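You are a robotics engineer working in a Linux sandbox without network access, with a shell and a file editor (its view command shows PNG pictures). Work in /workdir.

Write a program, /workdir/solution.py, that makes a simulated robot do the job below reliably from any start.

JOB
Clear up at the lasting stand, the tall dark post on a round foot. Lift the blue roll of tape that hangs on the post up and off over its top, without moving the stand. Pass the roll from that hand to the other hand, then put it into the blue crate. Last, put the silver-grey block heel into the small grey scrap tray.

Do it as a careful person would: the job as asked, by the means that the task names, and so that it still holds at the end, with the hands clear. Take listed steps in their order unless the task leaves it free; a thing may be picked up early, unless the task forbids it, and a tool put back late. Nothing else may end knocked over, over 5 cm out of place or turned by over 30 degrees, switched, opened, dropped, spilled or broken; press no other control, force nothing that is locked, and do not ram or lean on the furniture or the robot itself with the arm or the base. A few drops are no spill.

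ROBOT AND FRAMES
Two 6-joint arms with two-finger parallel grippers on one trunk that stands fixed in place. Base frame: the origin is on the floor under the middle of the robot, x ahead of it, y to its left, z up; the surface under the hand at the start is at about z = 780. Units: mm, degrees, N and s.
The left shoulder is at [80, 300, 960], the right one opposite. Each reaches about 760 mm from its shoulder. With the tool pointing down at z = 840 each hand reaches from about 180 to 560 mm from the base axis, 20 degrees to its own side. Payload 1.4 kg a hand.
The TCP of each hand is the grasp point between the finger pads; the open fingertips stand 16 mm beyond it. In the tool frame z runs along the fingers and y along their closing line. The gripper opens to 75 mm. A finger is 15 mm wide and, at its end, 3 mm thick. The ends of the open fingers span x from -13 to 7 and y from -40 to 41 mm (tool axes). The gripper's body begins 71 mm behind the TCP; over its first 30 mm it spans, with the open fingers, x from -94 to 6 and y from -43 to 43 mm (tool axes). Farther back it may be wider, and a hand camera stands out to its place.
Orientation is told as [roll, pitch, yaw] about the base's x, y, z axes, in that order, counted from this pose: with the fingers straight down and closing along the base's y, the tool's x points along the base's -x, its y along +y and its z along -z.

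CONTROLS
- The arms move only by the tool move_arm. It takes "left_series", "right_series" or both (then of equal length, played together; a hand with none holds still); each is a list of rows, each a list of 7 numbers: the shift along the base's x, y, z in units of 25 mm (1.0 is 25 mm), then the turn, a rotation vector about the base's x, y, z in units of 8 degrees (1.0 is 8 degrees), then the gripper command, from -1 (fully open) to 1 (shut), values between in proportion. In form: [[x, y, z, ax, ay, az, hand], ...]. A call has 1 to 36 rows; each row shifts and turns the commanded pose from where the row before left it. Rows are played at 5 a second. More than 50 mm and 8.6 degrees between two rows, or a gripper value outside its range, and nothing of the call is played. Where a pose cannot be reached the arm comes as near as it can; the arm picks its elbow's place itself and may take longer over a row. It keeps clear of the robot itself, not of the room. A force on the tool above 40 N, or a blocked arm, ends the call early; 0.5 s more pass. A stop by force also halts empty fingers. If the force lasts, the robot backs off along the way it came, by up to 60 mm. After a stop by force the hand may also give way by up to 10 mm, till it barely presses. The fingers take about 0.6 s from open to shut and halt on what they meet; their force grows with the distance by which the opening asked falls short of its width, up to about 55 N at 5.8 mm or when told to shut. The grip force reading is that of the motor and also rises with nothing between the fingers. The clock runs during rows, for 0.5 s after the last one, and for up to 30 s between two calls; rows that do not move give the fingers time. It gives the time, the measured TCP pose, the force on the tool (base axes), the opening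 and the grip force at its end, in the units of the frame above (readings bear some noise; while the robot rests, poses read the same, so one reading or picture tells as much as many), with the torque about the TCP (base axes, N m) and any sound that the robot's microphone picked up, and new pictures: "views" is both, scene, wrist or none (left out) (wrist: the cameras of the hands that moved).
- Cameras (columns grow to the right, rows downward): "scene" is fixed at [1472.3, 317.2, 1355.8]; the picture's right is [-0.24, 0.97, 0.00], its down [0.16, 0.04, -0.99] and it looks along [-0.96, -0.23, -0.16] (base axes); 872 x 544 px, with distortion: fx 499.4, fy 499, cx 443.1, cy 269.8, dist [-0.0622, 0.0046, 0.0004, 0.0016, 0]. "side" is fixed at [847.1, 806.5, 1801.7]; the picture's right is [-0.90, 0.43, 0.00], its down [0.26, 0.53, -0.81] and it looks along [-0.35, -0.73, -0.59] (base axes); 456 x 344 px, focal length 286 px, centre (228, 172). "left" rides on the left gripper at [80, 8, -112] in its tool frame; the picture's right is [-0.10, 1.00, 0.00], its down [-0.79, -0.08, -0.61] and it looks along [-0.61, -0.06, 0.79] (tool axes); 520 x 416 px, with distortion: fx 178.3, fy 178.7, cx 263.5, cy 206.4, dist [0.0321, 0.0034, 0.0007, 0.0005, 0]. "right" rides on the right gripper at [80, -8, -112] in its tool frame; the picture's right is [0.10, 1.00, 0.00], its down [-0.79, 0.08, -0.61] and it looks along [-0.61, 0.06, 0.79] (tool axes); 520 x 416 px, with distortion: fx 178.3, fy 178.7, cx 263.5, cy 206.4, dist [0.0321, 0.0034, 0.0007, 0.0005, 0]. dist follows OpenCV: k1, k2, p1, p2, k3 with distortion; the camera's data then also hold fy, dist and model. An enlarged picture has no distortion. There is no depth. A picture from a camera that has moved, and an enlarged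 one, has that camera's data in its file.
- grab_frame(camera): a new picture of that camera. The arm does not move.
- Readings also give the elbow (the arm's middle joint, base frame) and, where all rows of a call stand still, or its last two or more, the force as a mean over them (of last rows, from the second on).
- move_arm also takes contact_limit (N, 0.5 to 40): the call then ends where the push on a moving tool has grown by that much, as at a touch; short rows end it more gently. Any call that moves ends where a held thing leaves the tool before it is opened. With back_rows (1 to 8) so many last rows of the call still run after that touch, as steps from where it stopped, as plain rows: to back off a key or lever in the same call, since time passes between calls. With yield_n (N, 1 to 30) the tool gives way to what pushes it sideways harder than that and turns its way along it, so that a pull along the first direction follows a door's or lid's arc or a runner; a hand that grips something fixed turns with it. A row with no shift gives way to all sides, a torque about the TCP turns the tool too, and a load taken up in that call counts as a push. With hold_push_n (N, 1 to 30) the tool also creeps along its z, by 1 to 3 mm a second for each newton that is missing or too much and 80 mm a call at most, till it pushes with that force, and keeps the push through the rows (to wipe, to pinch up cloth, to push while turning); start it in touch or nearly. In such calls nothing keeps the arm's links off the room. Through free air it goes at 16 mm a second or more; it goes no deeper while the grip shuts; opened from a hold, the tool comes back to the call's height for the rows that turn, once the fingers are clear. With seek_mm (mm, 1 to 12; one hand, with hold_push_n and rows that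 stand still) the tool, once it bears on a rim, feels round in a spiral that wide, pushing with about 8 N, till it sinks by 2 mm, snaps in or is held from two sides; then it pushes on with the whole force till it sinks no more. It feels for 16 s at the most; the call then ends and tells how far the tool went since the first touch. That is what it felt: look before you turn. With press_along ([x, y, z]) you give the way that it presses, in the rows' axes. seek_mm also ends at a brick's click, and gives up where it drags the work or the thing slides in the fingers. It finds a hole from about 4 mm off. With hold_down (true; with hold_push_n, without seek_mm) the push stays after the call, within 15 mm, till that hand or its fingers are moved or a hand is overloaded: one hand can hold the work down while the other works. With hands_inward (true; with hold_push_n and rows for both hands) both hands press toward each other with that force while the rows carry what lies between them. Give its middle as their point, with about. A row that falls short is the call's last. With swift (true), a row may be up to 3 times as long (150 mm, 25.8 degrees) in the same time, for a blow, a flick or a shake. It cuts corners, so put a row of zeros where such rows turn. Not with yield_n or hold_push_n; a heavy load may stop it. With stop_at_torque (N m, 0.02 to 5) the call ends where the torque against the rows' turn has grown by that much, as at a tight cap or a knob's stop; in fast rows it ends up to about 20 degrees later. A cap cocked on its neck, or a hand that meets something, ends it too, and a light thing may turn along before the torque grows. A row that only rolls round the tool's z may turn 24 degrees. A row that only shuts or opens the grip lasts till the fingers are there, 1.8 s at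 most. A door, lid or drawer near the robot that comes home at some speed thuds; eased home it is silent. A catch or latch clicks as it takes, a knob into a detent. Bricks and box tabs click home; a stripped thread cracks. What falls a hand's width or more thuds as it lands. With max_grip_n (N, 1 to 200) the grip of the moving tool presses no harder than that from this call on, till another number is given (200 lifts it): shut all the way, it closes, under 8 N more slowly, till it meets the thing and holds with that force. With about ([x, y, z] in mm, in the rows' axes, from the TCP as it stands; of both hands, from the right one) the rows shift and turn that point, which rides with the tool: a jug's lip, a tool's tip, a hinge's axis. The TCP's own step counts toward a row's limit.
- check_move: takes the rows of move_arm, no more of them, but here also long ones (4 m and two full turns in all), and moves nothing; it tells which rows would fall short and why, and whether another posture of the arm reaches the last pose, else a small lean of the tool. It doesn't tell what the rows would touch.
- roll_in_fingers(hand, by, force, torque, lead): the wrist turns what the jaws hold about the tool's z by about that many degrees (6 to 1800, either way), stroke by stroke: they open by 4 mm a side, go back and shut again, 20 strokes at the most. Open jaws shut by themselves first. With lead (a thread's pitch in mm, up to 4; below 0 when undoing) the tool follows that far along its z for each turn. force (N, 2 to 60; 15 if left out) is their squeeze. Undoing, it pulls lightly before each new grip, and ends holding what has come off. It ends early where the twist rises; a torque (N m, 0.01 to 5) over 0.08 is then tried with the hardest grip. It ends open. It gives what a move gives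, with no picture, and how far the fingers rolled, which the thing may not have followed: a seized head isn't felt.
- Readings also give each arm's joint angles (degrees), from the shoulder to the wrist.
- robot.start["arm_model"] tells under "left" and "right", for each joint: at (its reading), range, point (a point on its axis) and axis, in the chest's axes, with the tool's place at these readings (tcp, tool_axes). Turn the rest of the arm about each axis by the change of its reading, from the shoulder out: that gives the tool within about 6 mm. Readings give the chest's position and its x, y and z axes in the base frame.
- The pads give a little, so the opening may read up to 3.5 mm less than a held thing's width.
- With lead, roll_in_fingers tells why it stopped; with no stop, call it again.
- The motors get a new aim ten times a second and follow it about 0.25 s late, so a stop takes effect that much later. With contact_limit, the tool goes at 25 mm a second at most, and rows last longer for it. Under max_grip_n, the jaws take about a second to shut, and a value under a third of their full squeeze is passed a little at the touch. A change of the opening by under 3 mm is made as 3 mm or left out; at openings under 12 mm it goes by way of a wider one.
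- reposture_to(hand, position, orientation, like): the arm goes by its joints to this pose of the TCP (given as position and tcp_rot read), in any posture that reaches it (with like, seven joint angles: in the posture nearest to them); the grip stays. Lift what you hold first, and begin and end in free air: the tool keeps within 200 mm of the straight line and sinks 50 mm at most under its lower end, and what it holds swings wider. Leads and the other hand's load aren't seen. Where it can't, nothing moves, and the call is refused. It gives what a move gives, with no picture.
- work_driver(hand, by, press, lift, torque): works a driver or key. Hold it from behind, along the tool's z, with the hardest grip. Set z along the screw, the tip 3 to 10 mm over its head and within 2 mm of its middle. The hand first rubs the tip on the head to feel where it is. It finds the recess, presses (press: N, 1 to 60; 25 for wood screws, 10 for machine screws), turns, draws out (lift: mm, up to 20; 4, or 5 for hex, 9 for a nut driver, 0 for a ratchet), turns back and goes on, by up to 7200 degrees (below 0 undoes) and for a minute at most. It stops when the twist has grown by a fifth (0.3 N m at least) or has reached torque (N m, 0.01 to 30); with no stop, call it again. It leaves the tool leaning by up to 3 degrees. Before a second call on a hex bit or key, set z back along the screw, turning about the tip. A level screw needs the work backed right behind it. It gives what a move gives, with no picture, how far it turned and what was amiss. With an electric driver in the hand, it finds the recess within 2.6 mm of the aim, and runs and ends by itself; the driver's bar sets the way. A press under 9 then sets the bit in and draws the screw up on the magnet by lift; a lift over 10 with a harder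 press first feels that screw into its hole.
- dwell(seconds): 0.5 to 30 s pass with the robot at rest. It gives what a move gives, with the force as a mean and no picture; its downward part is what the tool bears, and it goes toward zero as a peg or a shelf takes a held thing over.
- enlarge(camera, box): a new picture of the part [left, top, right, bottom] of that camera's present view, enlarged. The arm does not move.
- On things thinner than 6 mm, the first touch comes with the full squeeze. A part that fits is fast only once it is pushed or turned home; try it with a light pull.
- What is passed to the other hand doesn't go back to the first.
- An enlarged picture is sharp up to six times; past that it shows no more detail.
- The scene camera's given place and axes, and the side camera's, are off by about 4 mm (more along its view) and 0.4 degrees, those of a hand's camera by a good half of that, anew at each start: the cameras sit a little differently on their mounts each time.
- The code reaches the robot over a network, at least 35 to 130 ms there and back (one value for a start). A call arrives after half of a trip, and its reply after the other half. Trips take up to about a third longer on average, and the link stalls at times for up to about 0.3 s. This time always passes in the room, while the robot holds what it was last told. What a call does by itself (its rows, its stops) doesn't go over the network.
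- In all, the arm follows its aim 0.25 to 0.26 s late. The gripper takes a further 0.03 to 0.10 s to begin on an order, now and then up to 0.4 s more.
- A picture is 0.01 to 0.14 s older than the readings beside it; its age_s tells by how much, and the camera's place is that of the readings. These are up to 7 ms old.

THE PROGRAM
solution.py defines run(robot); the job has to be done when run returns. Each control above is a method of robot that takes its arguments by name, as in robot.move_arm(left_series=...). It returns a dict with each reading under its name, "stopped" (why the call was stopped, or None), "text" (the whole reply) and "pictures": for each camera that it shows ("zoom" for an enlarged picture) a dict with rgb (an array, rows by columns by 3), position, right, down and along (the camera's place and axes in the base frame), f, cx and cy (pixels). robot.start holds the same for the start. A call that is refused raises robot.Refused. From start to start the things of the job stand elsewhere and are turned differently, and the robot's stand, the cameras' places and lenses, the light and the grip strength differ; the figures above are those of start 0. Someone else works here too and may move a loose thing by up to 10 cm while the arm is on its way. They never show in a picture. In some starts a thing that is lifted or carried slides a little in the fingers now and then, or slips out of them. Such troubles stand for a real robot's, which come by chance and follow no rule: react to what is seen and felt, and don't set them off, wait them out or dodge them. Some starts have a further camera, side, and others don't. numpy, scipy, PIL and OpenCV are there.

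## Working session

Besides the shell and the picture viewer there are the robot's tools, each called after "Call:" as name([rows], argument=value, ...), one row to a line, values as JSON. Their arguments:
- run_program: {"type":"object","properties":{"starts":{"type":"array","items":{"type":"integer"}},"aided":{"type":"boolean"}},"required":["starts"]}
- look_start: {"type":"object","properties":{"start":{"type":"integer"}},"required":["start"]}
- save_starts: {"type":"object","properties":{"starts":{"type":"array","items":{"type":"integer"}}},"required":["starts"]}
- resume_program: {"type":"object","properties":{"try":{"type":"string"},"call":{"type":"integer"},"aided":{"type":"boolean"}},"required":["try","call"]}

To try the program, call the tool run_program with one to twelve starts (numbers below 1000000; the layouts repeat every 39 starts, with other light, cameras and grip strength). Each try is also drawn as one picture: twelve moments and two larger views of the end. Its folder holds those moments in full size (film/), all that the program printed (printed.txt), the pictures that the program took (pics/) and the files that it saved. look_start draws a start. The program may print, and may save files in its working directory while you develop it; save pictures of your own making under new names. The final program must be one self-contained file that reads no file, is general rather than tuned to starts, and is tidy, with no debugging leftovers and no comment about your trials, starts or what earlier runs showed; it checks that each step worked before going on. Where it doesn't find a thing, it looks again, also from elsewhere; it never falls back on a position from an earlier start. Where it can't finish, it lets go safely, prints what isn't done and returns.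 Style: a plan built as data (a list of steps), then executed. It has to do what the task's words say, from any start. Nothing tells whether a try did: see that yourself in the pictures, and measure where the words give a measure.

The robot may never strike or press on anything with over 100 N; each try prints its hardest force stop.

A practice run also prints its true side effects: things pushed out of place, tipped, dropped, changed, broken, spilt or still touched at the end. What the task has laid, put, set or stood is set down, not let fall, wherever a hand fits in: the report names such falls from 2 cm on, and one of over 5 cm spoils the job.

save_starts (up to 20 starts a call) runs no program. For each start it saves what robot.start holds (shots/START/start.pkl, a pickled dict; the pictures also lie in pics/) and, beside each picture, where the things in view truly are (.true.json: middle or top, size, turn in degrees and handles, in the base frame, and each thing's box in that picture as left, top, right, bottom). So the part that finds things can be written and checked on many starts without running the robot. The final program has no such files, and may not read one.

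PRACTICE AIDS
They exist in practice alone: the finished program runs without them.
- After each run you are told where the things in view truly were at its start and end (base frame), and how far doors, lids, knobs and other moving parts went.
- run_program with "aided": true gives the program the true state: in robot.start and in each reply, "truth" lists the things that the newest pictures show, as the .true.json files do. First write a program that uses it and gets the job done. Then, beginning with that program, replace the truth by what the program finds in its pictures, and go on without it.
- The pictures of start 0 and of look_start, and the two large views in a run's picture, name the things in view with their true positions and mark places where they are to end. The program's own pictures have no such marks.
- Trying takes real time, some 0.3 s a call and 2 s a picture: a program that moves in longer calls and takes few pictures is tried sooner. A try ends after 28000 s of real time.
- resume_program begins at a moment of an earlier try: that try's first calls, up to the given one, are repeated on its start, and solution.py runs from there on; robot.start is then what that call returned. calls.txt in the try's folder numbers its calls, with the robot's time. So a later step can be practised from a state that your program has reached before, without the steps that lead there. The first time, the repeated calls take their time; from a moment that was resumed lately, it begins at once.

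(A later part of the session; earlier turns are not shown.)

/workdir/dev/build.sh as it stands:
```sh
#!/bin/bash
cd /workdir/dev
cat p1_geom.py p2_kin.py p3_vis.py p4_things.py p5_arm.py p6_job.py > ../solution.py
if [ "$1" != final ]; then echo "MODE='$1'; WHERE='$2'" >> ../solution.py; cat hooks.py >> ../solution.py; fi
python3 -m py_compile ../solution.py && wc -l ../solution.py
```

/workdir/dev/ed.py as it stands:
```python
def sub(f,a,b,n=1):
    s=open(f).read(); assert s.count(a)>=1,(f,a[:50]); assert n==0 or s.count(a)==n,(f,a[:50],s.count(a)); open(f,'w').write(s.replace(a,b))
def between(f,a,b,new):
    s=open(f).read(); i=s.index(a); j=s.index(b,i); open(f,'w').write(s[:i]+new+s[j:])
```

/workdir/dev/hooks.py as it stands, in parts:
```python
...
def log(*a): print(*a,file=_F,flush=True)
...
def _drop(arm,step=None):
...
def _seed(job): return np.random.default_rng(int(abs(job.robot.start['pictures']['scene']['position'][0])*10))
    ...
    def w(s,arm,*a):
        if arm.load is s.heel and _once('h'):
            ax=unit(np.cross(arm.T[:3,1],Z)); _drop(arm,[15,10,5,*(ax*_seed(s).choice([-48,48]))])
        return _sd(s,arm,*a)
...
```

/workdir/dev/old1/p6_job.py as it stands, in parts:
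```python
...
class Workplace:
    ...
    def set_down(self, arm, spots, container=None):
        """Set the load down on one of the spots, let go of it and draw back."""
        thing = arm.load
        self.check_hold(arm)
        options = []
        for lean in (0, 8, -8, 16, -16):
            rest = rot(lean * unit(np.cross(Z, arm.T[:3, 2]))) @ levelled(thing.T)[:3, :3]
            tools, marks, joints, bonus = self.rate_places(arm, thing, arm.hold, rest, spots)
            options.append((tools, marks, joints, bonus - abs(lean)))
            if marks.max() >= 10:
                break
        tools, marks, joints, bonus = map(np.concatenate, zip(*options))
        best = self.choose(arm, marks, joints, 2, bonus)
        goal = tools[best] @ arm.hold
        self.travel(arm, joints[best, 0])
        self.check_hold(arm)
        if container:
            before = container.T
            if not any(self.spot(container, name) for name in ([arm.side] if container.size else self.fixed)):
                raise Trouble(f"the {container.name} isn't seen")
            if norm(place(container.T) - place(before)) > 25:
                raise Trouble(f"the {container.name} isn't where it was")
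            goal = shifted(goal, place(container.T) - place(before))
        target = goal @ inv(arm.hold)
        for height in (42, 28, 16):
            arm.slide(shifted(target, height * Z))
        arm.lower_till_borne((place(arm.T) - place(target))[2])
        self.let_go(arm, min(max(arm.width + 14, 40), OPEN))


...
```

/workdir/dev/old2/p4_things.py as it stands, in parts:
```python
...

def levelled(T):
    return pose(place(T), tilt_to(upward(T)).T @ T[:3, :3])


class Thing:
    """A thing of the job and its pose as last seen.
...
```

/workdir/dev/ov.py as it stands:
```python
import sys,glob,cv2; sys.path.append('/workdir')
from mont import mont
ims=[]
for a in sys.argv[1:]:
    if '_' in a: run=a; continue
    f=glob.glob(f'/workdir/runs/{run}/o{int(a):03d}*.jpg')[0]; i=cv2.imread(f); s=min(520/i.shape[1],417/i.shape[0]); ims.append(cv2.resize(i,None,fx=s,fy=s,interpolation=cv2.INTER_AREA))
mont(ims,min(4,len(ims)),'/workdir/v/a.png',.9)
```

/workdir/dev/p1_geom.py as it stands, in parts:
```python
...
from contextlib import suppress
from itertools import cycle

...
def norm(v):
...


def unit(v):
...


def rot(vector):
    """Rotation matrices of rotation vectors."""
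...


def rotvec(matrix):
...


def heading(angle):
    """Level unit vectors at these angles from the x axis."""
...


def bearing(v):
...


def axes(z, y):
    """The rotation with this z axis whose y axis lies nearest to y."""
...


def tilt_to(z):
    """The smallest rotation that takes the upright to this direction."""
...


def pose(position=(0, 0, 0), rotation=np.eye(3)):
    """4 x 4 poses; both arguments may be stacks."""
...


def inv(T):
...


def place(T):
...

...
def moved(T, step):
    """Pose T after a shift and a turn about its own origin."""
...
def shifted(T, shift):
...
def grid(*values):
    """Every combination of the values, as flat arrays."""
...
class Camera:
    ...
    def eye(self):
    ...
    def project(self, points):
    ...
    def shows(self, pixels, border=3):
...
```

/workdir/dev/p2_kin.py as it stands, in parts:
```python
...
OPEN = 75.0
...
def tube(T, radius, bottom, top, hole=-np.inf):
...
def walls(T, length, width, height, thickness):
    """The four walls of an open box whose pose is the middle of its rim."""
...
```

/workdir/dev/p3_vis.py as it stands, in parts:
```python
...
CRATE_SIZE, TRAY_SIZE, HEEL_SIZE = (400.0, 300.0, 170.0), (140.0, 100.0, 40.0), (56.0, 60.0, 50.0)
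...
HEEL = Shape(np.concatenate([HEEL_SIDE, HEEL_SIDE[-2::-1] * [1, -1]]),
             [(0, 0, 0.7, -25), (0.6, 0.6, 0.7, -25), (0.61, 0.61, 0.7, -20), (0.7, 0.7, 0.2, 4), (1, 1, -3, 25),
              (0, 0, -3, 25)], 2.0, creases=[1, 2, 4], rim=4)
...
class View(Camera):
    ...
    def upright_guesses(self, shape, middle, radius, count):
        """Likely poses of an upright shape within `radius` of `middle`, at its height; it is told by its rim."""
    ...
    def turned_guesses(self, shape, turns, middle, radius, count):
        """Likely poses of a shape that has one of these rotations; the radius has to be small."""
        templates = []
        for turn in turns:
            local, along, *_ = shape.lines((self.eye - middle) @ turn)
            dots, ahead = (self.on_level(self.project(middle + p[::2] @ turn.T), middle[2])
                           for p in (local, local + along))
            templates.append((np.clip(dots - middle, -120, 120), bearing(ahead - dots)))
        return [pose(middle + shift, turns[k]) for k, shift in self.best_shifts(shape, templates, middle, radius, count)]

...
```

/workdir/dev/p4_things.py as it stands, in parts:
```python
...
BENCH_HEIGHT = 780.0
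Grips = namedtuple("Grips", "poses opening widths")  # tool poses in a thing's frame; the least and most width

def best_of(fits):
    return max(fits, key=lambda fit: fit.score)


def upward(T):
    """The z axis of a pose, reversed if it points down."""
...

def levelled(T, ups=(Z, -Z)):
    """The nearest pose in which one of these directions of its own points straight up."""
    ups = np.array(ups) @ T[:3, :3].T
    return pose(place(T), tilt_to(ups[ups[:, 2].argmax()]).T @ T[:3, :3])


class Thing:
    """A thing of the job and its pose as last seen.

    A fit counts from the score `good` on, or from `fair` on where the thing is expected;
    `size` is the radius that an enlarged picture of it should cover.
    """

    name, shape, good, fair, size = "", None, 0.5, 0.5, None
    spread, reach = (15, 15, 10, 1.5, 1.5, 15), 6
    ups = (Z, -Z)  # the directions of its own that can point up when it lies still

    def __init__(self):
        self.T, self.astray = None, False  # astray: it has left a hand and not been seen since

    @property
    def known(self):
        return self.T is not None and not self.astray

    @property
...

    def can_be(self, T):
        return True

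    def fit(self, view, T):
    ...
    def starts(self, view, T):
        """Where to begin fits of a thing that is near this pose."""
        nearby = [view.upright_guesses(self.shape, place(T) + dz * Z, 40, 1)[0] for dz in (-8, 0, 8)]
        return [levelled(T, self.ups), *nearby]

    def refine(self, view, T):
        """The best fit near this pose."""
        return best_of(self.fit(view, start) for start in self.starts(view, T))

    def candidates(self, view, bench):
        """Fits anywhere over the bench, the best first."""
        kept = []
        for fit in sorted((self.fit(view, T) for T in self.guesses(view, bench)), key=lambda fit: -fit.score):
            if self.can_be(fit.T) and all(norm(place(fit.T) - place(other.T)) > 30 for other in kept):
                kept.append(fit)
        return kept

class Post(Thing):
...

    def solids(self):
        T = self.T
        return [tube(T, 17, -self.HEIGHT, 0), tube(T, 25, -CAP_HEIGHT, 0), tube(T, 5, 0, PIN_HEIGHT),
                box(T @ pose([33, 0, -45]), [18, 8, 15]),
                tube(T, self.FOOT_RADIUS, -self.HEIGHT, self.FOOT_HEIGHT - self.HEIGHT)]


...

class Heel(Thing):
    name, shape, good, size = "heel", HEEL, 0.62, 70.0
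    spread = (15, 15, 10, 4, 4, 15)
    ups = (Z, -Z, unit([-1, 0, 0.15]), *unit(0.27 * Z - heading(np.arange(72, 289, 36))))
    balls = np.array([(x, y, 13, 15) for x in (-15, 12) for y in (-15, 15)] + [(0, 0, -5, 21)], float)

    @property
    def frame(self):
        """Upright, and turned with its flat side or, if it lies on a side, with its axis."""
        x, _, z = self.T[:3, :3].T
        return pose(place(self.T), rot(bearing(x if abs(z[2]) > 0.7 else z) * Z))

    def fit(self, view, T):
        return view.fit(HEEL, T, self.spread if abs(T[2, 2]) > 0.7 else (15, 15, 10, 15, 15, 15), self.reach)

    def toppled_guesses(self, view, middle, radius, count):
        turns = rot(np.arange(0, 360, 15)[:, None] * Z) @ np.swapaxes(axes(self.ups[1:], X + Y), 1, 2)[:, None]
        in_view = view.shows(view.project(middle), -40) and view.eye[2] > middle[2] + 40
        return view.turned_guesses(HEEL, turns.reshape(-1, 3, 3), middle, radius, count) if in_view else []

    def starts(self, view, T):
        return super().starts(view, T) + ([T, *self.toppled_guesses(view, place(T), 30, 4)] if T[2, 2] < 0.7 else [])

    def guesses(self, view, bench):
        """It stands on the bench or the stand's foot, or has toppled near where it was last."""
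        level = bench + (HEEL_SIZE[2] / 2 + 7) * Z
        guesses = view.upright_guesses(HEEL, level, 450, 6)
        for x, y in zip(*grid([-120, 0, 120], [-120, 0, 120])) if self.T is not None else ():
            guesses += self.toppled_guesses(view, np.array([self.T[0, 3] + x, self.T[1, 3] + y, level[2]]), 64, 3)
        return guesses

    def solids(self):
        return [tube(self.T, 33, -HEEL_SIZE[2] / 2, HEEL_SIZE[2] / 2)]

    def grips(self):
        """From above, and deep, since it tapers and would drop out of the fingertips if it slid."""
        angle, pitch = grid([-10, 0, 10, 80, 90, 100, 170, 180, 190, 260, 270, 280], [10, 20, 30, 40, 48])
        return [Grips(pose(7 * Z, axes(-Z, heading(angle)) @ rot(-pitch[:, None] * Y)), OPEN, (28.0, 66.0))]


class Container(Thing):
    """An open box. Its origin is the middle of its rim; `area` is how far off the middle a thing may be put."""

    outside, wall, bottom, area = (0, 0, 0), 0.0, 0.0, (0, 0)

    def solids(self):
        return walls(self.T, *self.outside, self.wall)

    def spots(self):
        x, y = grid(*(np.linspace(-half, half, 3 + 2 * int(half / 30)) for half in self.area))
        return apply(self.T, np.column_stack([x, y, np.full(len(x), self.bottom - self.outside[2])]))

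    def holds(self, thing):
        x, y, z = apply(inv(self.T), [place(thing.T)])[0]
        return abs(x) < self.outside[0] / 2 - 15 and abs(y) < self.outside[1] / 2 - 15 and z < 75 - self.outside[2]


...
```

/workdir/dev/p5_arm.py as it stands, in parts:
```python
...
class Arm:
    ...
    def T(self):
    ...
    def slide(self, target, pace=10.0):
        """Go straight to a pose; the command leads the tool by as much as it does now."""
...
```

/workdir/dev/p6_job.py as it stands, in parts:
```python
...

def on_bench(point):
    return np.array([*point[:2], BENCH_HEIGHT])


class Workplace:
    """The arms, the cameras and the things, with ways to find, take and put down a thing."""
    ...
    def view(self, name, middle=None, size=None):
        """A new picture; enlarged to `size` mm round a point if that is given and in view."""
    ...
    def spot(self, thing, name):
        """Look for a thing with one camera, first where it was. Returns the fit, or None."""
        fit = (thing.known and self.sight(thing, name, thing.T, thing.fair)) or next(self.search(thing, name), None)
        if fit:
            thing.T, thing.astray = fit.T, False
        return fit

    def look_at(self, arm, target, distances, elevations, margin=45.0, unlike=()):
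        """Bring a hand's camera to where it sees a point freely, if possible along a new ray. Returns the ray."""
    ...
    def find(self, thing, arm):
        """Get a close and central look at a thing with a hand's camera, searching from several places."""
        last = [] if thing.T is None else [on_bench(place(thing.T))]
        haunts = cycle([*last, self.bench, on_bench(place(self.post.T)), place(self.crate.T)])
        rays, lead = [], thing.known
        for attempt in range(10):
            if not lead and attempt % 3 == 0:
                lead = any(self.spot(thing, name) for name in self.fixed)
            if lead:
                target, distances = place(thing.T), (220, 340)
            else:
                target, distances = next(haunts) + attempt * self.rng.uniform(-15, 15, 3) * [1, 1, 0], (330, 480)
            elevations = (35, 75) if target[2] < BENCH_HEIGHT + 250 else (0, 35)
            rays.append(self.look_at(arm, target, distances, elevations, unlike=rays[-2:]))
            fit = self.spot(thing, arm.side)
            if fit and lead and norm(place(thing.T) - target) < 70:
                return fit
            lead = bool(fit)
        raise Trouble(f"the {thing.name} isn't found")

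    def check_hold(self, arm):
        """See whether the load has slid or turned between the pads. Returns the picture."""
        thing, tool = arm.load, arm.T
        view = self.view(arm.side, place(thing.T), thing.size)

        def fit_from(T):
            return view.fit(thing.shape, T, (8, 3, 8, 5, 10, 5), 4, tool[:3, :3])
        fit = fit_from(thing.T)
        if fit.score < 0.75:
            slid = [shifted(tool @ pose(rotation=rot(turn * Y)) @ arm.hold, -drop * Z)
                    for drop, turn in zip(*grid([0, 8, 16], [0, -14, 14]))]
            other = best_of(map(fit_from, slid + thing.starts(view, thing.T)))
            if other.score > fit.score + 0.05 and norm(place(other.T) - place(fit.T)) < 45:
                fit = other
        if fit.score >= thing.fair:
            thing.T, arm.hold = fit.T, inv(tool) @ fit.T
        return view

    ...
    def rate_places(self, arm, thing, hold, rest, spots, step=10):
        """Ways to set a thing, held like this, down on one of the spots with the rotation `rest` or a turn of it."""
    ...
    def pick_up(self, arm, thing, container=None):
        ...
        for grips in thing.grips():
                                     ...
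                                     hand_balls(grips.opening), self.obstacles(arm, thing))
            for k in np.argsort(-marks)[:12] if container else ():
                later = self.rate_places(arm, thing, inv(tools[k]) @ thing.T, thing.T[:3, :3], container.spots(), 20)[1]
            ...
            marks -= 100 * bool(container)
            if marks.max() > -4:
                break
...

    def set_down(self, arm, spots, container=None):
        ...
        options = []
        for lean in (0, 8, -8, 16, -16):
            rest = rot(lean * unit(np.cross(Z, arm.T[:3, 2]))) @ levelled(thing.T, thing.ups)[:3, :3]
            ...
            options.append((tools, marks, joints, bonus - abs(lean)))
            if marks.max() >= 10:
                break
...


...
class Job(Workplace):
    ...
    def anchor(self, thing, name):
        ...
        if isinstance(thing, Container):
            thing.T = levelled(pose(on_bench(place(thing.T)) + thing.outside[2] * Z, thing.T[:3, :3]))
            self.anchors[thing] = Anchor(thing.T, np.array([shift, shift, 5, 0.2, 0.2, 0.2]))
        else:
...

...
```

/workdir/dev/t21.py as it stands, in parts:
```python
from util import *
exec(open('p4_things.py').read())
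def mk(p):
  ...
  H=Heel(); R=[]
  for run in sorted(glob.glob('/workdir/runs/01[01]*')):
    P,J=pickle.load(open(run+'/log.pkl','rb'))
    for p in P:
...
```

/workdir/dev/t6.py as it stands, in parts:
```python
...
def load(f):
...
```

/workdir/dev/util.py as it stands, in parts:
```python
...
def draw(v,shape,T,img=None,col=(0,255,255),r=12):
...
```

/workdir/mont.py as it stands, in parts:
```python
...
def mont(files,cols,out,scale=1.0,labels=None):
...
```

```bash
cd /workdir/dev; python3 ov.py 014_start23 122 127 129 131 014_start26 131 133 138 140 014_start21 126 133 138 164 && echo ok
```

```text
ok
```

View /workdir/v/a.png

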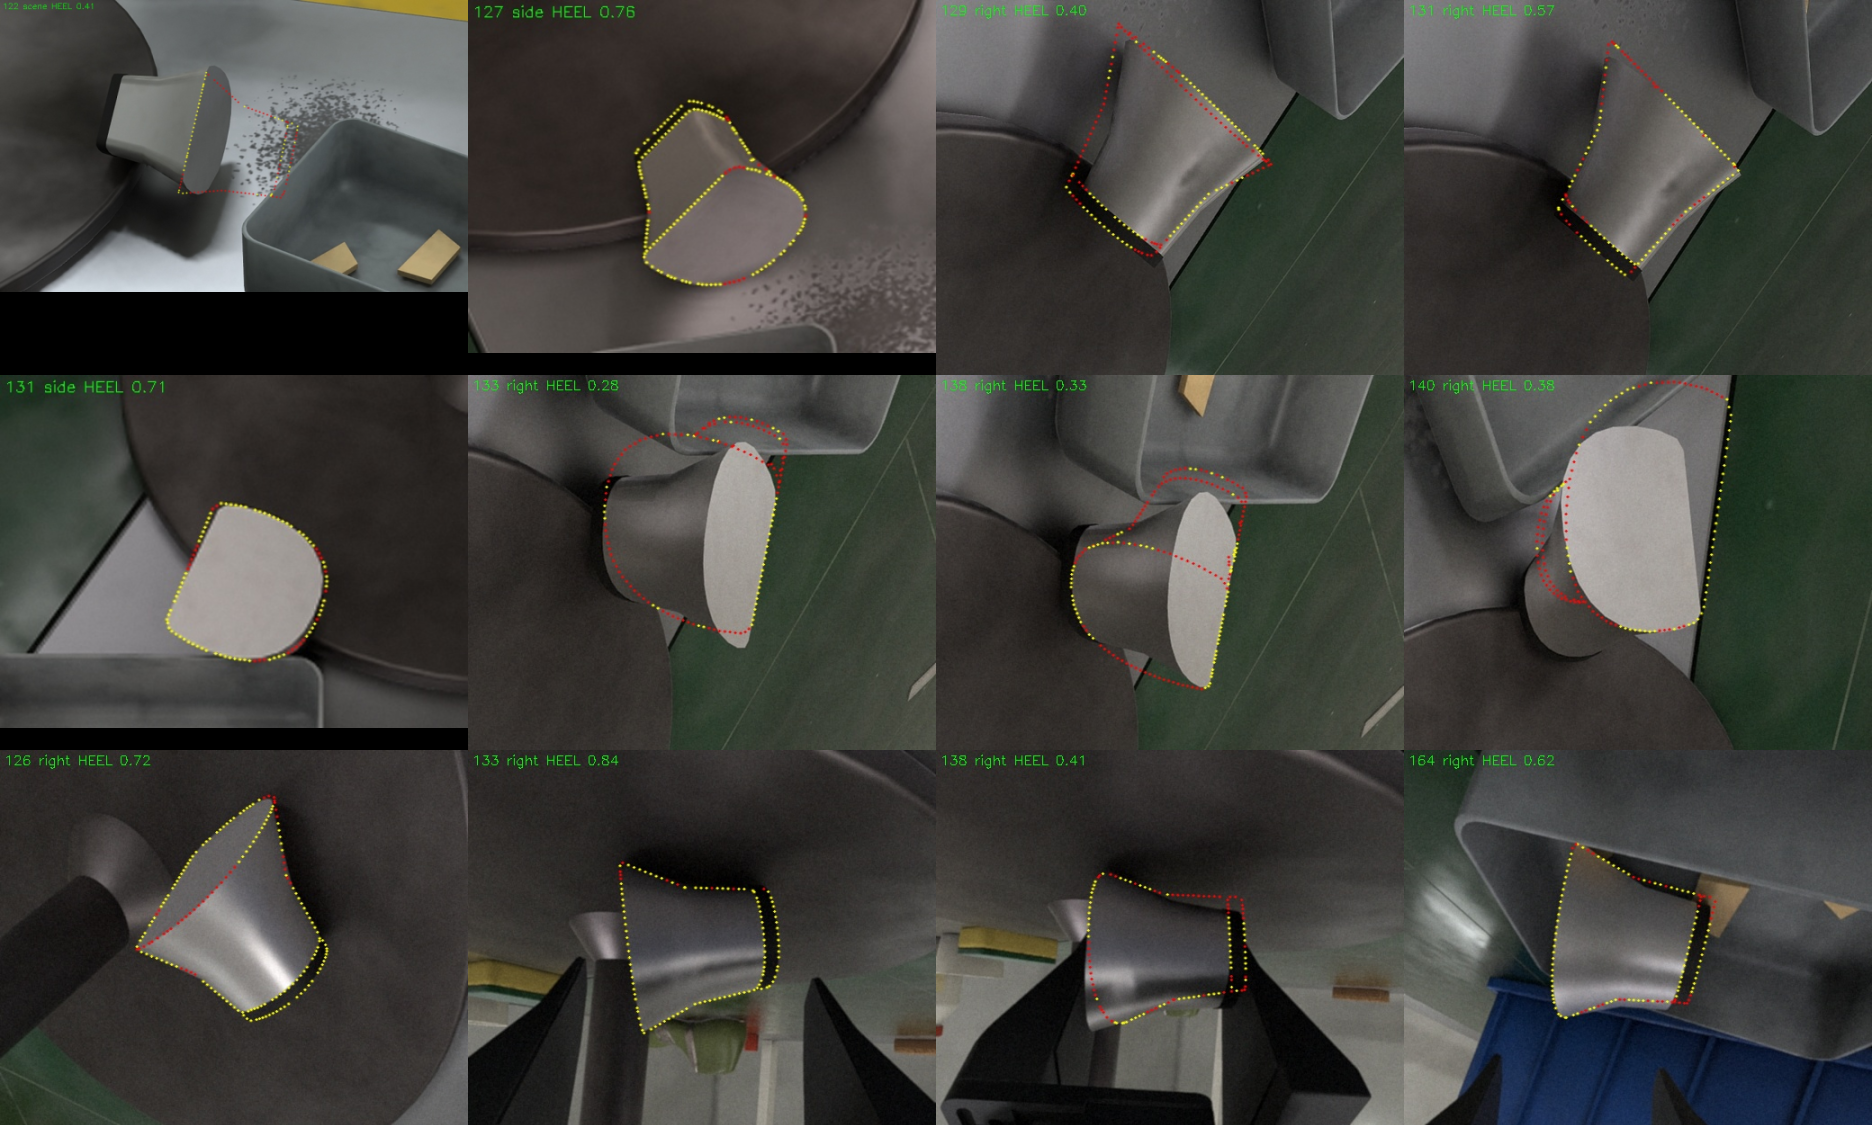

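```bash
cd /workdir/dev; python3 - <<'E'
from ed import *
f='p4_things.py'
between(f,'def levelled(','class Thing:','''def levelled(T):
    return pose(place(T), tilt_to(upward(T)).T @ T[:3, :3])


''')
sub(f,'''    ups = (Z, -Z)  # the directions of its own that can point up when it lies still
''','')
sub(f,"# astray: it has left a hand and not been seen since","# astray: it is no longer there")
sub(f,'''        nearby = [view.upright_guesses(self.shape, place(T) + dz * Z, 40, 1)[0] for dz in (-8, 0, 8)]
        return [levelled(T, self.ups), *nearby]''','''        return [levelled(T)] + [view.upright_guesses(self.shape, place(T) + dz * Z, 40, 1)[0] for dz in (-8, 0, 8)]''')
sub(f,'''    def can_be(self, T):
        return True
''','''    def rests(self):
        """The rotations that it may be set down with, the best first."""
        return [levelled(self.T)[:3, :3]]

    def can_be(self, T):
        return True
''')
between(f,'class Heel(','class Container(','''class Heel(Thing):
    name, shape, good, size = "heel", HEEL, 0.6, 70.0
    spread = (15, 15, 10, 4, 4, 15)
    balls = np.array([(x, y, 13, 15) for x in (-15, 12) for y in (-15, 15)] + [(0, 0, -5, 21)], float)
    TOPPLED = Rotation.from_euler("zyz", np.column_stack(
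        grid(range(0, 360, 60), [45, 70, 90, 180], range(0, 360, 15))), degrees=True).as_matrix()

    @staticmethod
    def stands(T):
        return T[2, 2] > 0.9

    @property
    def frame(self):
        """Upright, and turned with its flat side or, if it lies on a side, with its axis."""
        x, _, z = self.T[:3, :3].T
        return pose(place(self.T), rot(bearing(x if abs(z[2]) > 0.9 else z) * Z))

    def rests(self):
        turn = self.T[:3, :3]
        return [tilt_to(turn[:, 2]).T @ turn] + ([] if self.stands(self.T) else [turn])

    def fit(self, view, T):
        return view.fit(HEEL, T, self.spread if self.stands(T) else (15, 15, 15, 25, 25, 25), self.reach)

    def starts(self, view, T):
        if self.stands(T):
            return super().starts(view, T)
        return [T] + view.turned_guesses(HEEL, self.TOPPLED, place(T), 40, 12)

    def guesses(self, view, bench):
        """It stands on the bench or the stand's foot; once astray, it may have toppled near where it was."""
        level = bench + (HEEL_SIZE[2] / 2 + 7) * Z
        guesses = view.upright_guesses(HEEL, level, 450, 6)
        for x, y in zip(*grid([-120, 0, 120], [-120, 0, 120])) if self.astray else ():
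            guesses += view.turned_guesses(HEEL, self.TOPPLED, place(self.T) * [1, 1, 0] + [x, y, level[2]], 64, 4)
        return guesses

    def solids(self):
        return [tube(self.T, 33, -HEEL_SIZE[2] / 2, HEEL_SIZE[2] / 2)]

    def grips(self):
        """From above, and deep, since it tapers and would drop out of the fingertips if it slid."""
        pitches = [10, 20, 30, 40, 48] + ([] if self.stands(self.T) else [-30, -40, -48])
        angle, pitch = grid([-10, 0, 10, 80, 90, 100, 170, 180, 190, 260, 270, 280], pitches)
        return [Grips(pose(7 * Z, axes(-Z, heading(angle)) @ rot(-pitch[:, None] * Y)), OPEN, (28.0, 66.0))]


''')
sub(f,'''    def solids(self):
        return walls(''','''    def stand_on_bench(self):
        self.T = levelled(pose(on_bench(place(self.T)) + self.outside[2] * Z, self.T[:3, :3]))

    def solids(self):
        return walls(''')
sub(f,'def best_of(fits):','''def on_bench(point):
    return np.array([*point[:2], BENCH_HEIGHT])


def best_of(fits):''')
f='p3_vis.py'
sub(f,'''        templates = []
        for turn in turns:''','''        if not self.shows(self.project(middle), -40) or self.eye[2] < middle[2] + 40:
            return []
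        templates = []
        for turn in turns:''')
f='p6_job.py'
sub(f,'''def on_bench(point):
    return np.array([*point[:2], BENCH_HEIGHT])


''','')
sub(f,'''            thing.T, thing.astray = fit.T, False
''','''            thing.T, thing.astray = fit.T, False
            if isinstance(thing, Container) and name in self.fixed:
                thing.stand_on_bench()
''')
sub(f,'''            thing.T = levelled(pose(on_bench(place(thing.T)) + thing.outside[2] * Z, thing.T[:3, :3]))
''','''            thing.stand_on_bench()
''')
sub(f,'''            lead = bool(fit)
''','''            lead, thing.astray = bool(fit), not fit and thing.T is not None
''')
between(f,'''            for k in np.argsort(-marks)[:12] if container''','''            if marks.max() > -4:''','''            if container:
                likely, marks = np.argsort(-marks)[:16], np.minimum(marks, 40) - 100
                for k in likely:
                    later = [self.rate_places(arm, thing, inv(tools[k]) @ thing.T, rest, container.spots(), 20)[1].max()
                             for rest in thing.rests()]
                    marks[k] = min(marks[k] + 100, max(later[0], min(later[-1], 1), -3))
''')
between(f,'''        for lean in (0, 8, -8, 16, -16):''','''            if marks.max() >= 10:''','''        for rest, lean in product(thing.rests(), (0, 8, -8, 16, -16)):
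            rest = rot(lean * unit(np.cross(Z, arm.T[:3, 2]))) @ rest
            tools, marks, joints, bonus = self.rate_places(arm, thing, arm.hold, rest, spots)
            options.append((tools, marks, joints, bonus - 5 * len(options)))
''')
sub('p1_geom.py','from itertools import cycle','from itertools import cycle, product')
E
cat > t29.py <<'E'
from t21 import *
H=Heel(); ims=[]
for a in sys.argv[1:]:
    if '_' in a: P,J=pickle.load(open('/workdir/runs/'+a+'/log.pkl','rb')); continue
    p=[p for p in P if p['n']==int(a)][0]; v=mk(p); t=time.time(); T=p['fits']['HEEL'][0]; f=H.refine(v,pose(place(T),rot(80*X))); print(a,'%.2f %.1fs'%(f.score,time.time()-t),place(f.T),f.T[:3,2].round(2).tolist())
    i=draw(v,HEEL,f.T); cv2.putText(i,'%s %.2f'%(a,f.score),(4,20),0,.7,(0,255,0),2)
    s=min(420/i.shape[1],336/i.shape[0]); ims.append(cv2.resize(i,None,fx=s,fy=s,interpolation=cv2.INTER_AREA))
mont(ims,4,'/workdir/v/a.png',1)
E
OMP_NUM_THREADS=1 python3 t29.py 014_start23 122 127 129 131 136 014_start26 131 133 138 140 014_start21 126 138 164 && echo ok
```

```text
122 0.38 1.1s [ 519.5 -163.3  813.2] [-0.05, 0.99, -0.1]
127 0.76 1.0s [ 514.4 -169.3  814.2] [0.06, 1.0, 0.0]
129 0.69 0.9s [ 502.5 -169.8  807.7] [-0.0, 1.0, 0.03]
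131 0.70 1.0s [ 502.3 -169.7  807.8] [-0.0, 1.0, 0.03]
136 0.40 1.0s [ 505.3 -170.2  807.2] [0.04, 1.0, 0.0]
131 0.67 1.1s [ 585.8 -128.3  809.7] [-0.47, 0.54, 0.7]
133 0.42 1.1s [ 530.9 -124.6  833.7] [0.46, 0.43, 0.78]
138 0.42 1.1s [ 550.6 -127.2  820.1] [0.65, 0.44, 0.62]
140 0.50 1.2s [ 567.5 -117.6  835.1] [0.76, 0.01, 0.65]
126 0.49 1.2s [ 473.4 -258.6  817.5] [-0.66, -0.75, 0.04]
138 0.19 0.1s [ 481.  -275.4  808.8] [-0.0, -0.99, 0.13]
164 0.74 1.1s [558.6 -39.2 807.7] [0.9, -0.41, 0.14]
ok
```

```bash
cd /workdir/dev; cat > t30.py <<'E'
from t21 import *
H=Heel(); ims=[]; rng=np.random.default_rng(0)
for a in sys.argv[1:]:
    if '_' in a: P,J=pickle.load(open('/workdir/runs/'+a+'/log.pkl','rb')); continue
    p=[p for p in P if p['n']==int(a)][0]; v=mk(p); t=time.time(); T=p['fits']['HEEL'][0]; T=pose([T[0,3],T[1,3],812])
    F=[H.fit(v,g) for g in v.turned_guesses(HEEL,H.TOPPLED,place(T),40,24)]; o=['%.2f'%best_of(F[:12]).score,'%.2f'%best_of(F).score]
    for r in range(6):
        F=sorted(F,key=lambda f:-f.score)[:4]
        F+=[v.fit(HEEL,moved(f.T,rng.normal(0,[3,3,3,15,15,15])),(15,15,15,25,25,25),6) for f in F for _ in range(4)]; o.append('%.2f'%best_of(F).score)
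    f=best_of(F); print(a,*o,'%.1fs'%(time.time()-t),place(f.T),f.T[:3,2].round(2).tolist())
    i=draw(v,HEEL,f.T); cv2.putText(i,'%s %.2f'%(a,f.score),(4,20),0,.7,(0,255,0),2)
    s=min(420/i.shape[1],336/i.shape[0]); ims.append(cv2.resize(i,None,fx=s,fy=s,interpolation=cv2.INTER_AREA))
mont(ims,4,'/workdir/v/a.png',1)
E
OMP_NUM_THREADS=1 python3 t30.py 014_start23 122 127 129 131 136 014_start26 131 133 138 140 014_start21 126 133 164 && echo ok
```

```text
122 0.63 0.63 0.63 0.63 0.64 0.64 0.64 0.64 4.3s [ 508.2 -170.4  806.2] [0.06, 1.0, 0.01]
127 0.76 0.76 0.76 0.76 0.76 0.76 0.76 0.76 3.7s [ 514.6 -168.8  814.8] [0.06, 1.0, 0.0]
129 0.68 0.68 0.77 0.77 0.81 0.82 0.82 0.82 3.8s [ 505.9 -170.9  805.2] [0.07, 1.0, 0.01]
131 0.71 0.71 0.79 0.79 0.79 0.82 0.82 0.82 3.6s [ 505.2 -170.9  805.9] [0.07, 1.0, 0.01]
136 0.41 0.41 0.50 0.50 0.50 0.50 0.50 0.50 4.0s [ 500.1 -168.1  812.6] [0.07, 1.0, 0.03]
131 0.67 0.67 0.90 0.90 0.90 0.90 0.90 0.90 3.6s [ 570.8 -120.6  811.4] [0.09, 0.38, 0.92]
133 0.39 0.39 0.42 0.43 0.45 0.47 0.79 0.79 3.8s [ 567.8 -125.9  811. ] [0.06, 0.37, 0.93]
138 0.42 0.42 0.44 0.79 0.79 0.79 0.79 0.80 3.9s [ 567.6 -126.   811. ] [0.06, 0.37, 0.93]
140 0.49 0.49 0.49 0.51 0.51 0.51 0.51 0.51 3.6s [ 570.2 -116.6  831.8] [0.76, 0.01, 0.65]
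126 0.71 0.71 0.73 0.73 0.73 0.73 0.73 0.73 3.4s [ 480.3 -264.9  809. ] [-0.78, -0.6, 0.2]
133 0.43 0.55 0.55 0.68 0.71 0.71 0.71 0.71 3.3s [ 481.4 -270.9  807. ] [-0.77, -0.61, 0.2]
164 0.68 0.68 0.77 0.77 0.78 0.78 0.78 0.78 3.9s [558.5 -40.5 806.9] [0.89, -0.42, 0.15]
ok
```

```bash
cd /workdir/dev; python3 - <<'E'
from ed import *
f='p4_things.py'
sub(f,'[45, 70, 90, 180]','[22, 45, 70, 90, 180]')
sub(f,'return T[2, 2] > 0.9\n','return T[2, 2] > 0.98\n')
sub(f,'x if abs(z[2]) > 0.9 else z','x if abs(z[2]) > 0.8 else z')
between(f,'''    def starts(self, view, T):
        if self.stands(T):''','''    def guesses(self, view, bench):
        """It stands''','''    def refine(self, view, T):
        """Toppled, it can lie any way; the best fits are shaken to get them out of false matches."""
        if self.stands(T):
            return super().refine(view, T)
        fits, starts = [], [T] + view.turned_guesses(HEEL, self.TOPPLED, place(T), 40, 16)
        for shakes in np.random.default_rng(0).normal(0, [3, 3, 3, 15, 15, 15], (5, 16, 6)):
            fits = sorted(fits + [self.fit(view, start) for start in starts], key=lambda fit: -fit.score)[:4]
            starts = [moved(fit.T, shake) for fit, shake in zip(cycle(fits), shakes)]
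        return fits[0]

''')
f='p6_job.py'
between(f,'''
        def fit_from(T):''','''        if fit.score >= thing.fair:
            thing.T, arm.hold''','''
        def fit_from(T):
            return view.fit(thing.shape, T, (8, 3, 8, 5, 10, 5), 4, tool[:3, :3])
        fit = fit_from(thing.T)
        if fit.score < 0.75:
            slid = [shifted(tool @ pose(rotation=rot(turn * Y)) @ arm.hold, -drop * Z)
                    for drop, turn in zip(*grid([0, 8, 16], [0, -14, 14]))]
            other = best_of(map(fit_from, [*slid, thing.refine(view, thing.T).T]))
            if other.score > fit.score + 0.05 and norm(place(other.T) - place(fit.T)) < 45:
                fit = other
''')
sub('hooks.py','_drop(arm,[15,10,5,*(ax*_seed(s).choice([-48,48]))])','arm.slide(moved(arm.T,[-10,0,5,*(rotvec(rot(ax*_seed(s).choice([-40,40]))))])); _drop(arm,[0,0,-22,0,0,0])')
E
./build.sh topple; OMP_NUM_THREADS=1 python3 t29.py 014_start23 122 129 136 014_start26 131 133 138 140 014_start21 126 133 164
```

```text
1652 ../solution.py
122 0.56 3.3s [ 503.9 -175.6  806.1] [-0.16, 0.96, -0.23]
129 0.83 2.9s [ 505.2 -170.9  806.1] [0.07, 1.0, 0.01]
136 0.45 2.9s [ 505.1 -173.5  803. ] [0.26, 0.89, -0.37]
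131 0.90 2.7s [ 570.8 -120.7  811.3] [0.09, 0.38, 0.92]
133 0.80 3.1s [ 567.6 -125.9  811.1] [0.06, 0.37, 0.93]
138 0.80 3.2s [ 567.6 -126.   811. ] [0.06, 0.37, 0.93]
140 0.77 3.0s [ 569.  -128.4  808.1] [0.08, 0.38, 0.92]
126 0.53 2.8s [ 477.2 -260.3  815. ] [-0.62, -0.78, -0.05]
133 0.78 2.7s [ 480.3 -269.5  808.8] [-0.78, -0.6, 0.2]
164 0.78 2.7s [558.5 -40.6 807. ] [0.89, -0.42, 0.15]
```

Call:
run_program(starts=[27,29,30,31], aided=true)

```text
start 27: the program ran to its end; ended at 236 s after 143 calls; force stops 0; side effects: none; picture: runs/015_start27/film.png
truly, at the start (base frame, mm): masking tape middle [513.0, -441.0, 1235.0], turned -92.0 degrees; last crate middle [590.0, 150.0, 865.0], turned 0.0 degrees; block heel middle [493.0, -336.0, 816.0], turned -32.0 degrees; scrap tray middle [387.0, -126.0, 800.0], turned -88.0 degrees; staple carton flap middle [449.0, 445.0, 782.0], turned to 86.0 degrees (shut 0.0, open 88.0); staple strip middle [486.0, 480.0, 784.0], turned -147.0 degrees; insole board offcut middle [404.0, -166.0, 785.0], turned -22.0 degrees; staple strip middle [498.0, 467.0, 784.0], turned -147.0 degrees; staple carton middle [505.0, 481.0, 791.0], turned -147.0 degrees; magazine cover middle [495.0, 523.0, 799.0], slid to 0.0 (shut 0.0, open 105.0); air coupler middle [392.0, 571.0, 800.0], turned 99.0 degrees; lasting stand middle [511.0, -445.0, 1015.0], turned -90.0 degrees; insole board offcut middle [373.0, -127.0, 785.0], turned -7.0 degrees; insole board offcut middle [402.0, -86.0, 785.0], turned -40.0 degrees; air stapler middle [507.0, 594.0, 801.0], turned 99.0 degrees; two-strap shoe last middle [720.0, 550.0, 832.0], turned 77.0 degrees
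truly, at the end (base frame, mm): masking tape middle [590.0, 121.0, 796.0], turned 7.0 degrees; last crate middle [590.0, 150.0, 865.0], turned 0.0 degrees; block heel middle [391.0, -123.0, 811.0], turned -92.0 degrees; scrap tray middle [387.0, -126.0, 800.0], turned -89.0 degrees; insole board offcut middle [404.0, -166.0, 785.0], turned -22.0 degrees; lasting stand middle [511.0, -445.0, 1015.0], turned -90.0 degrees; insole board offcut middle [373.0, -126.0, 785.0], turned -7.0 degrees; staple carton flap middle [449.0, 445.0, 782.0], turned to 86.0 degrees (shut 0.0, open 88.0); insole board offcut middle [402.0, -86.0, 785.0], turned -40.0 degrees; stand wing screw middle [536.0, -415.0, 1235.0], turned to 0.4 degrees (shut 0.0, open 180.0); staple carton middle [505.0, 481.0, 791.0], turned -147.0 degrees; stand pin middle [511.0, -445.0, 1268.0], turned to 0.5 degrees (shut 0.0, open 360.0); air coupler middle [392.0, 571.0, 800.0], turned 99.0 degrees; magazine cover middle [495.0, 523.0, 799.0], slid to 0.0 (shut 0.0, open 105.0); stapler trigger middle [536.0, 593.0, 800.0], turned to -0.0 degrees (shut 0.0, open 24.0); air stapler middle [507.0, 594.0, 801.0], turned 99.0 degrees
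truly, parts that move: staple carton flap turns from 0 (shut) to 88 (open) degrees: 86 at the start, 86 to 86 on the way, 86 at the end; magazine cover slides from 0 (shut) to 105 (open) mm: 0 at the start, 0 to 0 on the way, 0 at the end; stand wing screw turns from 0 (shut) to 180 (open) degrees: 0.4 at the start, 0.3 to 0.4 on the way, 0.4 at the end; stand pin turns from 0 (shut) to 360 (open) degrees: 0.5 at the start, 0.5 to 0.5 on the way, 0.5 at the end; stapler trigger turns from 0 (shut) to 24 (open) degrees: -0 at the start, -0 to -0 on the way, -0 at the end; safety foot slides from 0 (shut) to 5 (open) mm: -0 at the start, -0 to -0 on the way, -0 at the end
put the heel into the tray: the right arm can't reach
Done: the roll is in the crate and the heel in the tray.

start 29: the program ran to its end; ended at 331 s after 194 calls; force stops 0; side effects: none; picture: runs/015_start29/film.png
truly, at the start (base frame, mm): masking tape middle [513.0, -341.0, 1235.0], turned -92.0 degrees; last crate middle [590.0, 250.0, 865.0], turned 0.0 degrees; block heel middle [493.0, -236.0, 816.0], turned -32.0 degrees; scrap tray middle [494.0, 14.0, 800.0], turned 159.0 degrees; lasting stand middle [511.0, -345.0, 1015.0], turned -90.0 degrees; insole board offcut middle [499.0, 27.0, 785.0], turned -119.0 degrees; staple carton middle [505.0, 581.0, 791.0], turned -147.0 degrees; insole board offcut middle [451.0, 14.0, 785.0], turned -134.0 degrees; insole board offcut middle [525.0, -15.0, 785.0], turned -152.0 degrees; magazine cover middle [495.0, 623.0, 799.0], slid to 0.0 (shut 0.0, open 105.0); air coupler middle [392.0, 671.0, 800.0], turned 99.0 degrees; sponge middle [550.0, -610.0, 796.0]; stapler trigger middle [536.0, 693.0, 800.0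], turned to -0.0 degrees (shut 0.0, open 24.0); two-strap shoe last middle [720.0, 650.0, 832.0], turned 77.0 degrees; stand wing screw middle [536.0, -315.0, 1235.0], turned to 0.4 degrees (shut 0.0, open 180.0); air stapler middle [507.0, 694.0, 801.0], turned 99.0 degrees
truly, at the end (base frame, mm): masking tape middle [560.0, 258.0, 796.0], turned 16.0 degrees; last crate middle [590.0, 250.0, 865.0], turned 0.0 degrees; block heel middle [495.0, 17.0, 812.0], turned 78.0 degrees; scrap tray middle [494.0, 14.0, 800.0], turned 159.0 degrees; lasting stand middle [511.0, -345.0, 1015.0], turned -90.0 degrees; stand wing screw middle [536.0, -315.0, 1235.0], turned to 0.3 degrees (shut 0.0, open 180.0); stand pin middle [511.0, -345.0, 1268.0], turned to 0.5 degrees (shut 0.0, open 360.0); staple carton flap middle [449.0, 545.0, 782.0], turned to 86.0 degrees (shut 0.0, open 88.0); insole board offcut middle [451.0, 14.0, 785.0], turned -134.0 degrees; staple strip middle [498.0, 567.0, 784.0], turned -147.0 degrees; staple strip middle [486.0, 580.0, 784.0], turned -147.0 degrees; insole board offcut middle [499.0, 27.0, 785.0], turned -119.0 degrees; insole board offcut middle [525.0, -15.0, 785.0], turned -152.0 degrees; staple carton middle [505.0, 581.0, 791.0], turned -147.0 degrees; magazine cover middle [495.0, 623.0, 799.0], slid to 0.0 (shut 0.0, open 105.0); air coupler middle [392.0, 671.0, 800.0], turned 99.0 degrees
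truly, parts that move: magazine cover slides from 0 (shut) to 105 (open) mm: 0 at the start, 0 to 0 on the way, 0 at the end; stapler trigger turns from 0 (shut) to 24 (open) degrees: -0 at the start, -0 to -0 on the way, -0 at the end; stand wing screw turns from 0 (shut) to 180 (open) degrees: 0.4 at the start, 0.3 to 0.4 on the way, 0.3 at the end; stand pin turns from 0 (shut) to 360 (open) degrees: 0.5 at the start, 0.5 to 0.5 on the way, 0.5 at the end; staple carton flap turns from 0 (shut) to 88 (open) degrees: 86 at the start, 86 to 86 on the way, 86 at the end
put the roll into the crate: the left arm is held back
put the heel into the tray: the heel has left the right hand
put the heel into the tray: the heel has slid in the fingers
Done: the roll is in the crate and the heel in the tray.

start 30: the program ran to its end; ended at 353 s after 206 calls; force stops 0; side effects: none; picture: runs/015_start30/film.png
truly, at the start (base frame, mm): masking tape middle [513.0, -341.0, 1235.0], turned -92.0 degrees; last crate middle [590.0, 250.0, 865.0], turned 0.0 degrees; block heel middle [493.0, -236.0, 816.0], turned -32.0 degrees; scrap tray middle [417.0, 19.0, 800.0], turned 167.0 degrees; lasting stand middle [511.0, -345.0, 1015.0], turned -90.0 degrees; insole board offcut middle [420.0, 33.0, 785.0], turned -111.0 degrees; staple carton middle [505.0, 581.0, 791.0], turned -147.0 degrees; insole board offcut middle [452.0, -5.0, 785.0], turned -144.0 degrees; insole board offcut middle [374.0, 12.0, 785.0], turned -126.0 degrees; magazine cover middle [495.0, 623.0, 799.0], slid to 0.0 (shut 0.0, open 105.0); air coupler middle [392.0, 671.0, 800.0], turned 99.0 degrees; stapler trigger middle [536.0, 693.0, 800.0], turned to -0.0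 degrees (shut 0.0, open 24.0); sponge middle [550.0, -610.0, 796.0]; two-strap shoe last middle [720.0, 650.0, 832.0], turned 77.0 degrees; stand wing screw middle [536.0, -315.0, 1235.0], turned to 0.4 degrees (shut 0.0, open 180.0); air stapler middle [507.0, 694.0, 801.0], turned 99.0 degrees
truly, at the end (base frame, mm): masking tape middle [595.0, 218.0, 796.0], turned 0.0 degrees; last crate middle [590.0, 250.0, 865.0], turned 0.0 degrees; block heel middle [416.0, 21.0, 812.0], turned 90.0 degrees; scrap tray middle [417.0, 19.0, 800.0], turned 167.0 degrees; lasting stand middle [511.0, -345.0, 1015.0], turned -90.0 degrees; stand wing screw middle [536.0, -315.0, 1235.0], turned to 0.4 degrees (shut 0.0, open 180.0); stand pin middle [511.0, -345.0, 1268.0], turned to 0.5 degrees (shut 0.0, open 360.0); staple carton flap middle [449.0, 545.0, 782.0], turned to 86.0 degrees (shut 0.0, open 88.0); insole board offcut middle [420.0, 33.0, 785.0], turned -111.0 degrees; insole board offcut middle [374.0, 12.0, 785.0], turned -126.0 degrees; staple strip middle [498.0, 567.0, 784.0], turned -147.0 degrees; insole board offcut middle [452.0, -5.0, 785.0], turned -144.0 degrees; staple strip middle [486.0, 580.0, 784.0], turned -147.0 degrees; staple carton middle [505.0, 581.0, 791.0], turned -147.0 degrees; magazine cover middle [495.0, 623.0, 799.0], slid to 0.0 (shut 0.0, open 105.0); air coupler middle [392.0, 671.0, 800.0], turned 99.0 degrees
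truly, parts that move: magazine cover slides from 0 (shut) to 105 (open) mm: 0 at the start, 0 to 0 on the way, 0 at the end; stapler trigger turns from 0 (shut) to 24 (open) degrees: -0 at the start, -0 to -0 on the way, -0 at the end; stand wing screw turns from 0 (shut) to 180 (open) degrees: 0.4 at the start, 0.3 to 0.4 on the way, 0.4 at the end; stand pin turns from 0 (shut) to 360 (open) degrees: 0.5 at the start, 0.5 to 0.5 on the way, 0.5 at the end; staple carton flap turns from 0 (shut) to 88 (open) degrees: 86 at the start, 86 to 86 on the way, 86 at the end
put the heel into the tray: the heel isn't where it was
put the heel into the tray: the heel has left the right hand
put the heel into the tray: the heel has slid in the fingers
Done: the roll is in the crate and the heel in the tray.

start 31: the program ran to its end; ended at 302 s after 161 calls; force stops 0; side effects: heel tipped; picture: runs/015_start31/film.png
truly, at the start (base frame, mm): masking tape middle [563.0, -341.0, 1235.0], turned -92.0 degrees; last crate middle [640.0, 250.0, 865.0], turned 0.0 degrees; block heel middle [543.0, -236.0, 816.0], turned -32.0 degrees; scrap tray middle [608.0, -105.0, 800.0], turned 7.0 degrees; lasting stand middle [561.0, -345.0, 1015.0], turned -90.0 degrees; staple carton flap middle [499.0, 545.0, 782.0], turned to 86.0 degrees (shut 0.0, open 88.0); insole board offcut middle [567.0, -94.0, 785.0], turned 56.0 degrees; insole board offcut middle [610.0, -119.0, 785.0], turned 89.0 degrees; staple strip middle [536.0, 580.0, 784.0], turned -147.0 degrees; staple carton middle [555.0, 581.0, 791.0], turned -147.0 degrees; magazine cover middle [545.0, 623.0, 799.0], slid to 0.0 (shut 0.0, open 105.0); sponge middle [600.0, -610.0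, 796.0]; air coupler middle [442.0, 671.0, 800.0], turned 99.0 degrees; stand wing screw middle [586.0, -315.0, 1235.0], turned to 0.4 degrees (shut 0.0, open 180.0); stapler trigger middle [586.0, 693.0, 800.0], turned to -0.0 degrees (shut 0.0, open 24.0); stand pin middle [561.0, -345.0, 1268.0], turned to 0.5 degrees (shut 0.0, open 360.0)
truly, at the end (base frame, mm): masking tape middle [633.0, 228.0, 796.0], turned 1.0 degrees; last crate middle [640.0, 250.0, 865.0], turned 0.0 degrees; block heel middle [618.0, -100.0, 811.0], turned 13.0 degrees; scrap tray middle [608.0, -105.0, 800.0], turned 7.0 degrees; lasting stand middle [561.0, -345.0, 1015.0], turned -90.0 degrees; stand wing screw middle [586.0, -315.0, 1235.0], turned to 0.4 degrees (shut 0.0, open 180.0); stand pin middle [561.0, -345.0, 1268.0], turned to 0.5 degrees (shut 0.0, open 360.0); staple carton flap middle [499.0, 545.0, 782.0], turned to 86.0 degrees (shut 0.0, open 88.0); insole board offcut middle [567.0, -94.0, 785.0], turned 56.0 degrees; insole board offcut middle [610.0, -119.0, 785.0], turned 89.0 degrees; staple strip middle [548.0, 567.0, 784.0], turned -147.0 degrees; staple strip middle [536.0, 580.0, 784.0], turned -147.0 degrees; staple carton middle [555.0, 581.0, 791.0], turned -147.0 degrees; air coupler middle [442.0, 671.0, 800.0], turned 99.0 degrees
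truly, parts that move: staple carton flap turns from 0 (shut) to 88 (open) degrees: 86 at the start, 86 to 86 on the way, 86 at the end; magazine cover slides from 0 (shut) to 105 (open) mm: 0 at the start, 0 to 0 on the way, 0 at the end; stand wing screw turns from 0 (shut) to 180 (open) degrees: 0.4 at the start, 0.4 to 0.4 on the way, 0.4 at the end; stapler trigger turns from 0 (shut) to 24 (open) degrees: -0 at the start, -0 to -0 on the way, -0 at the end; stand pin turns from 0 (shut) to 360 (open) degrees: 0.5 at the start, 0.5 to 0.5 on the way, 0.5 at the end
put the heel into the tray: the heel has left the right hand
Done: the roll is in the crate and the heel in the tray.
```

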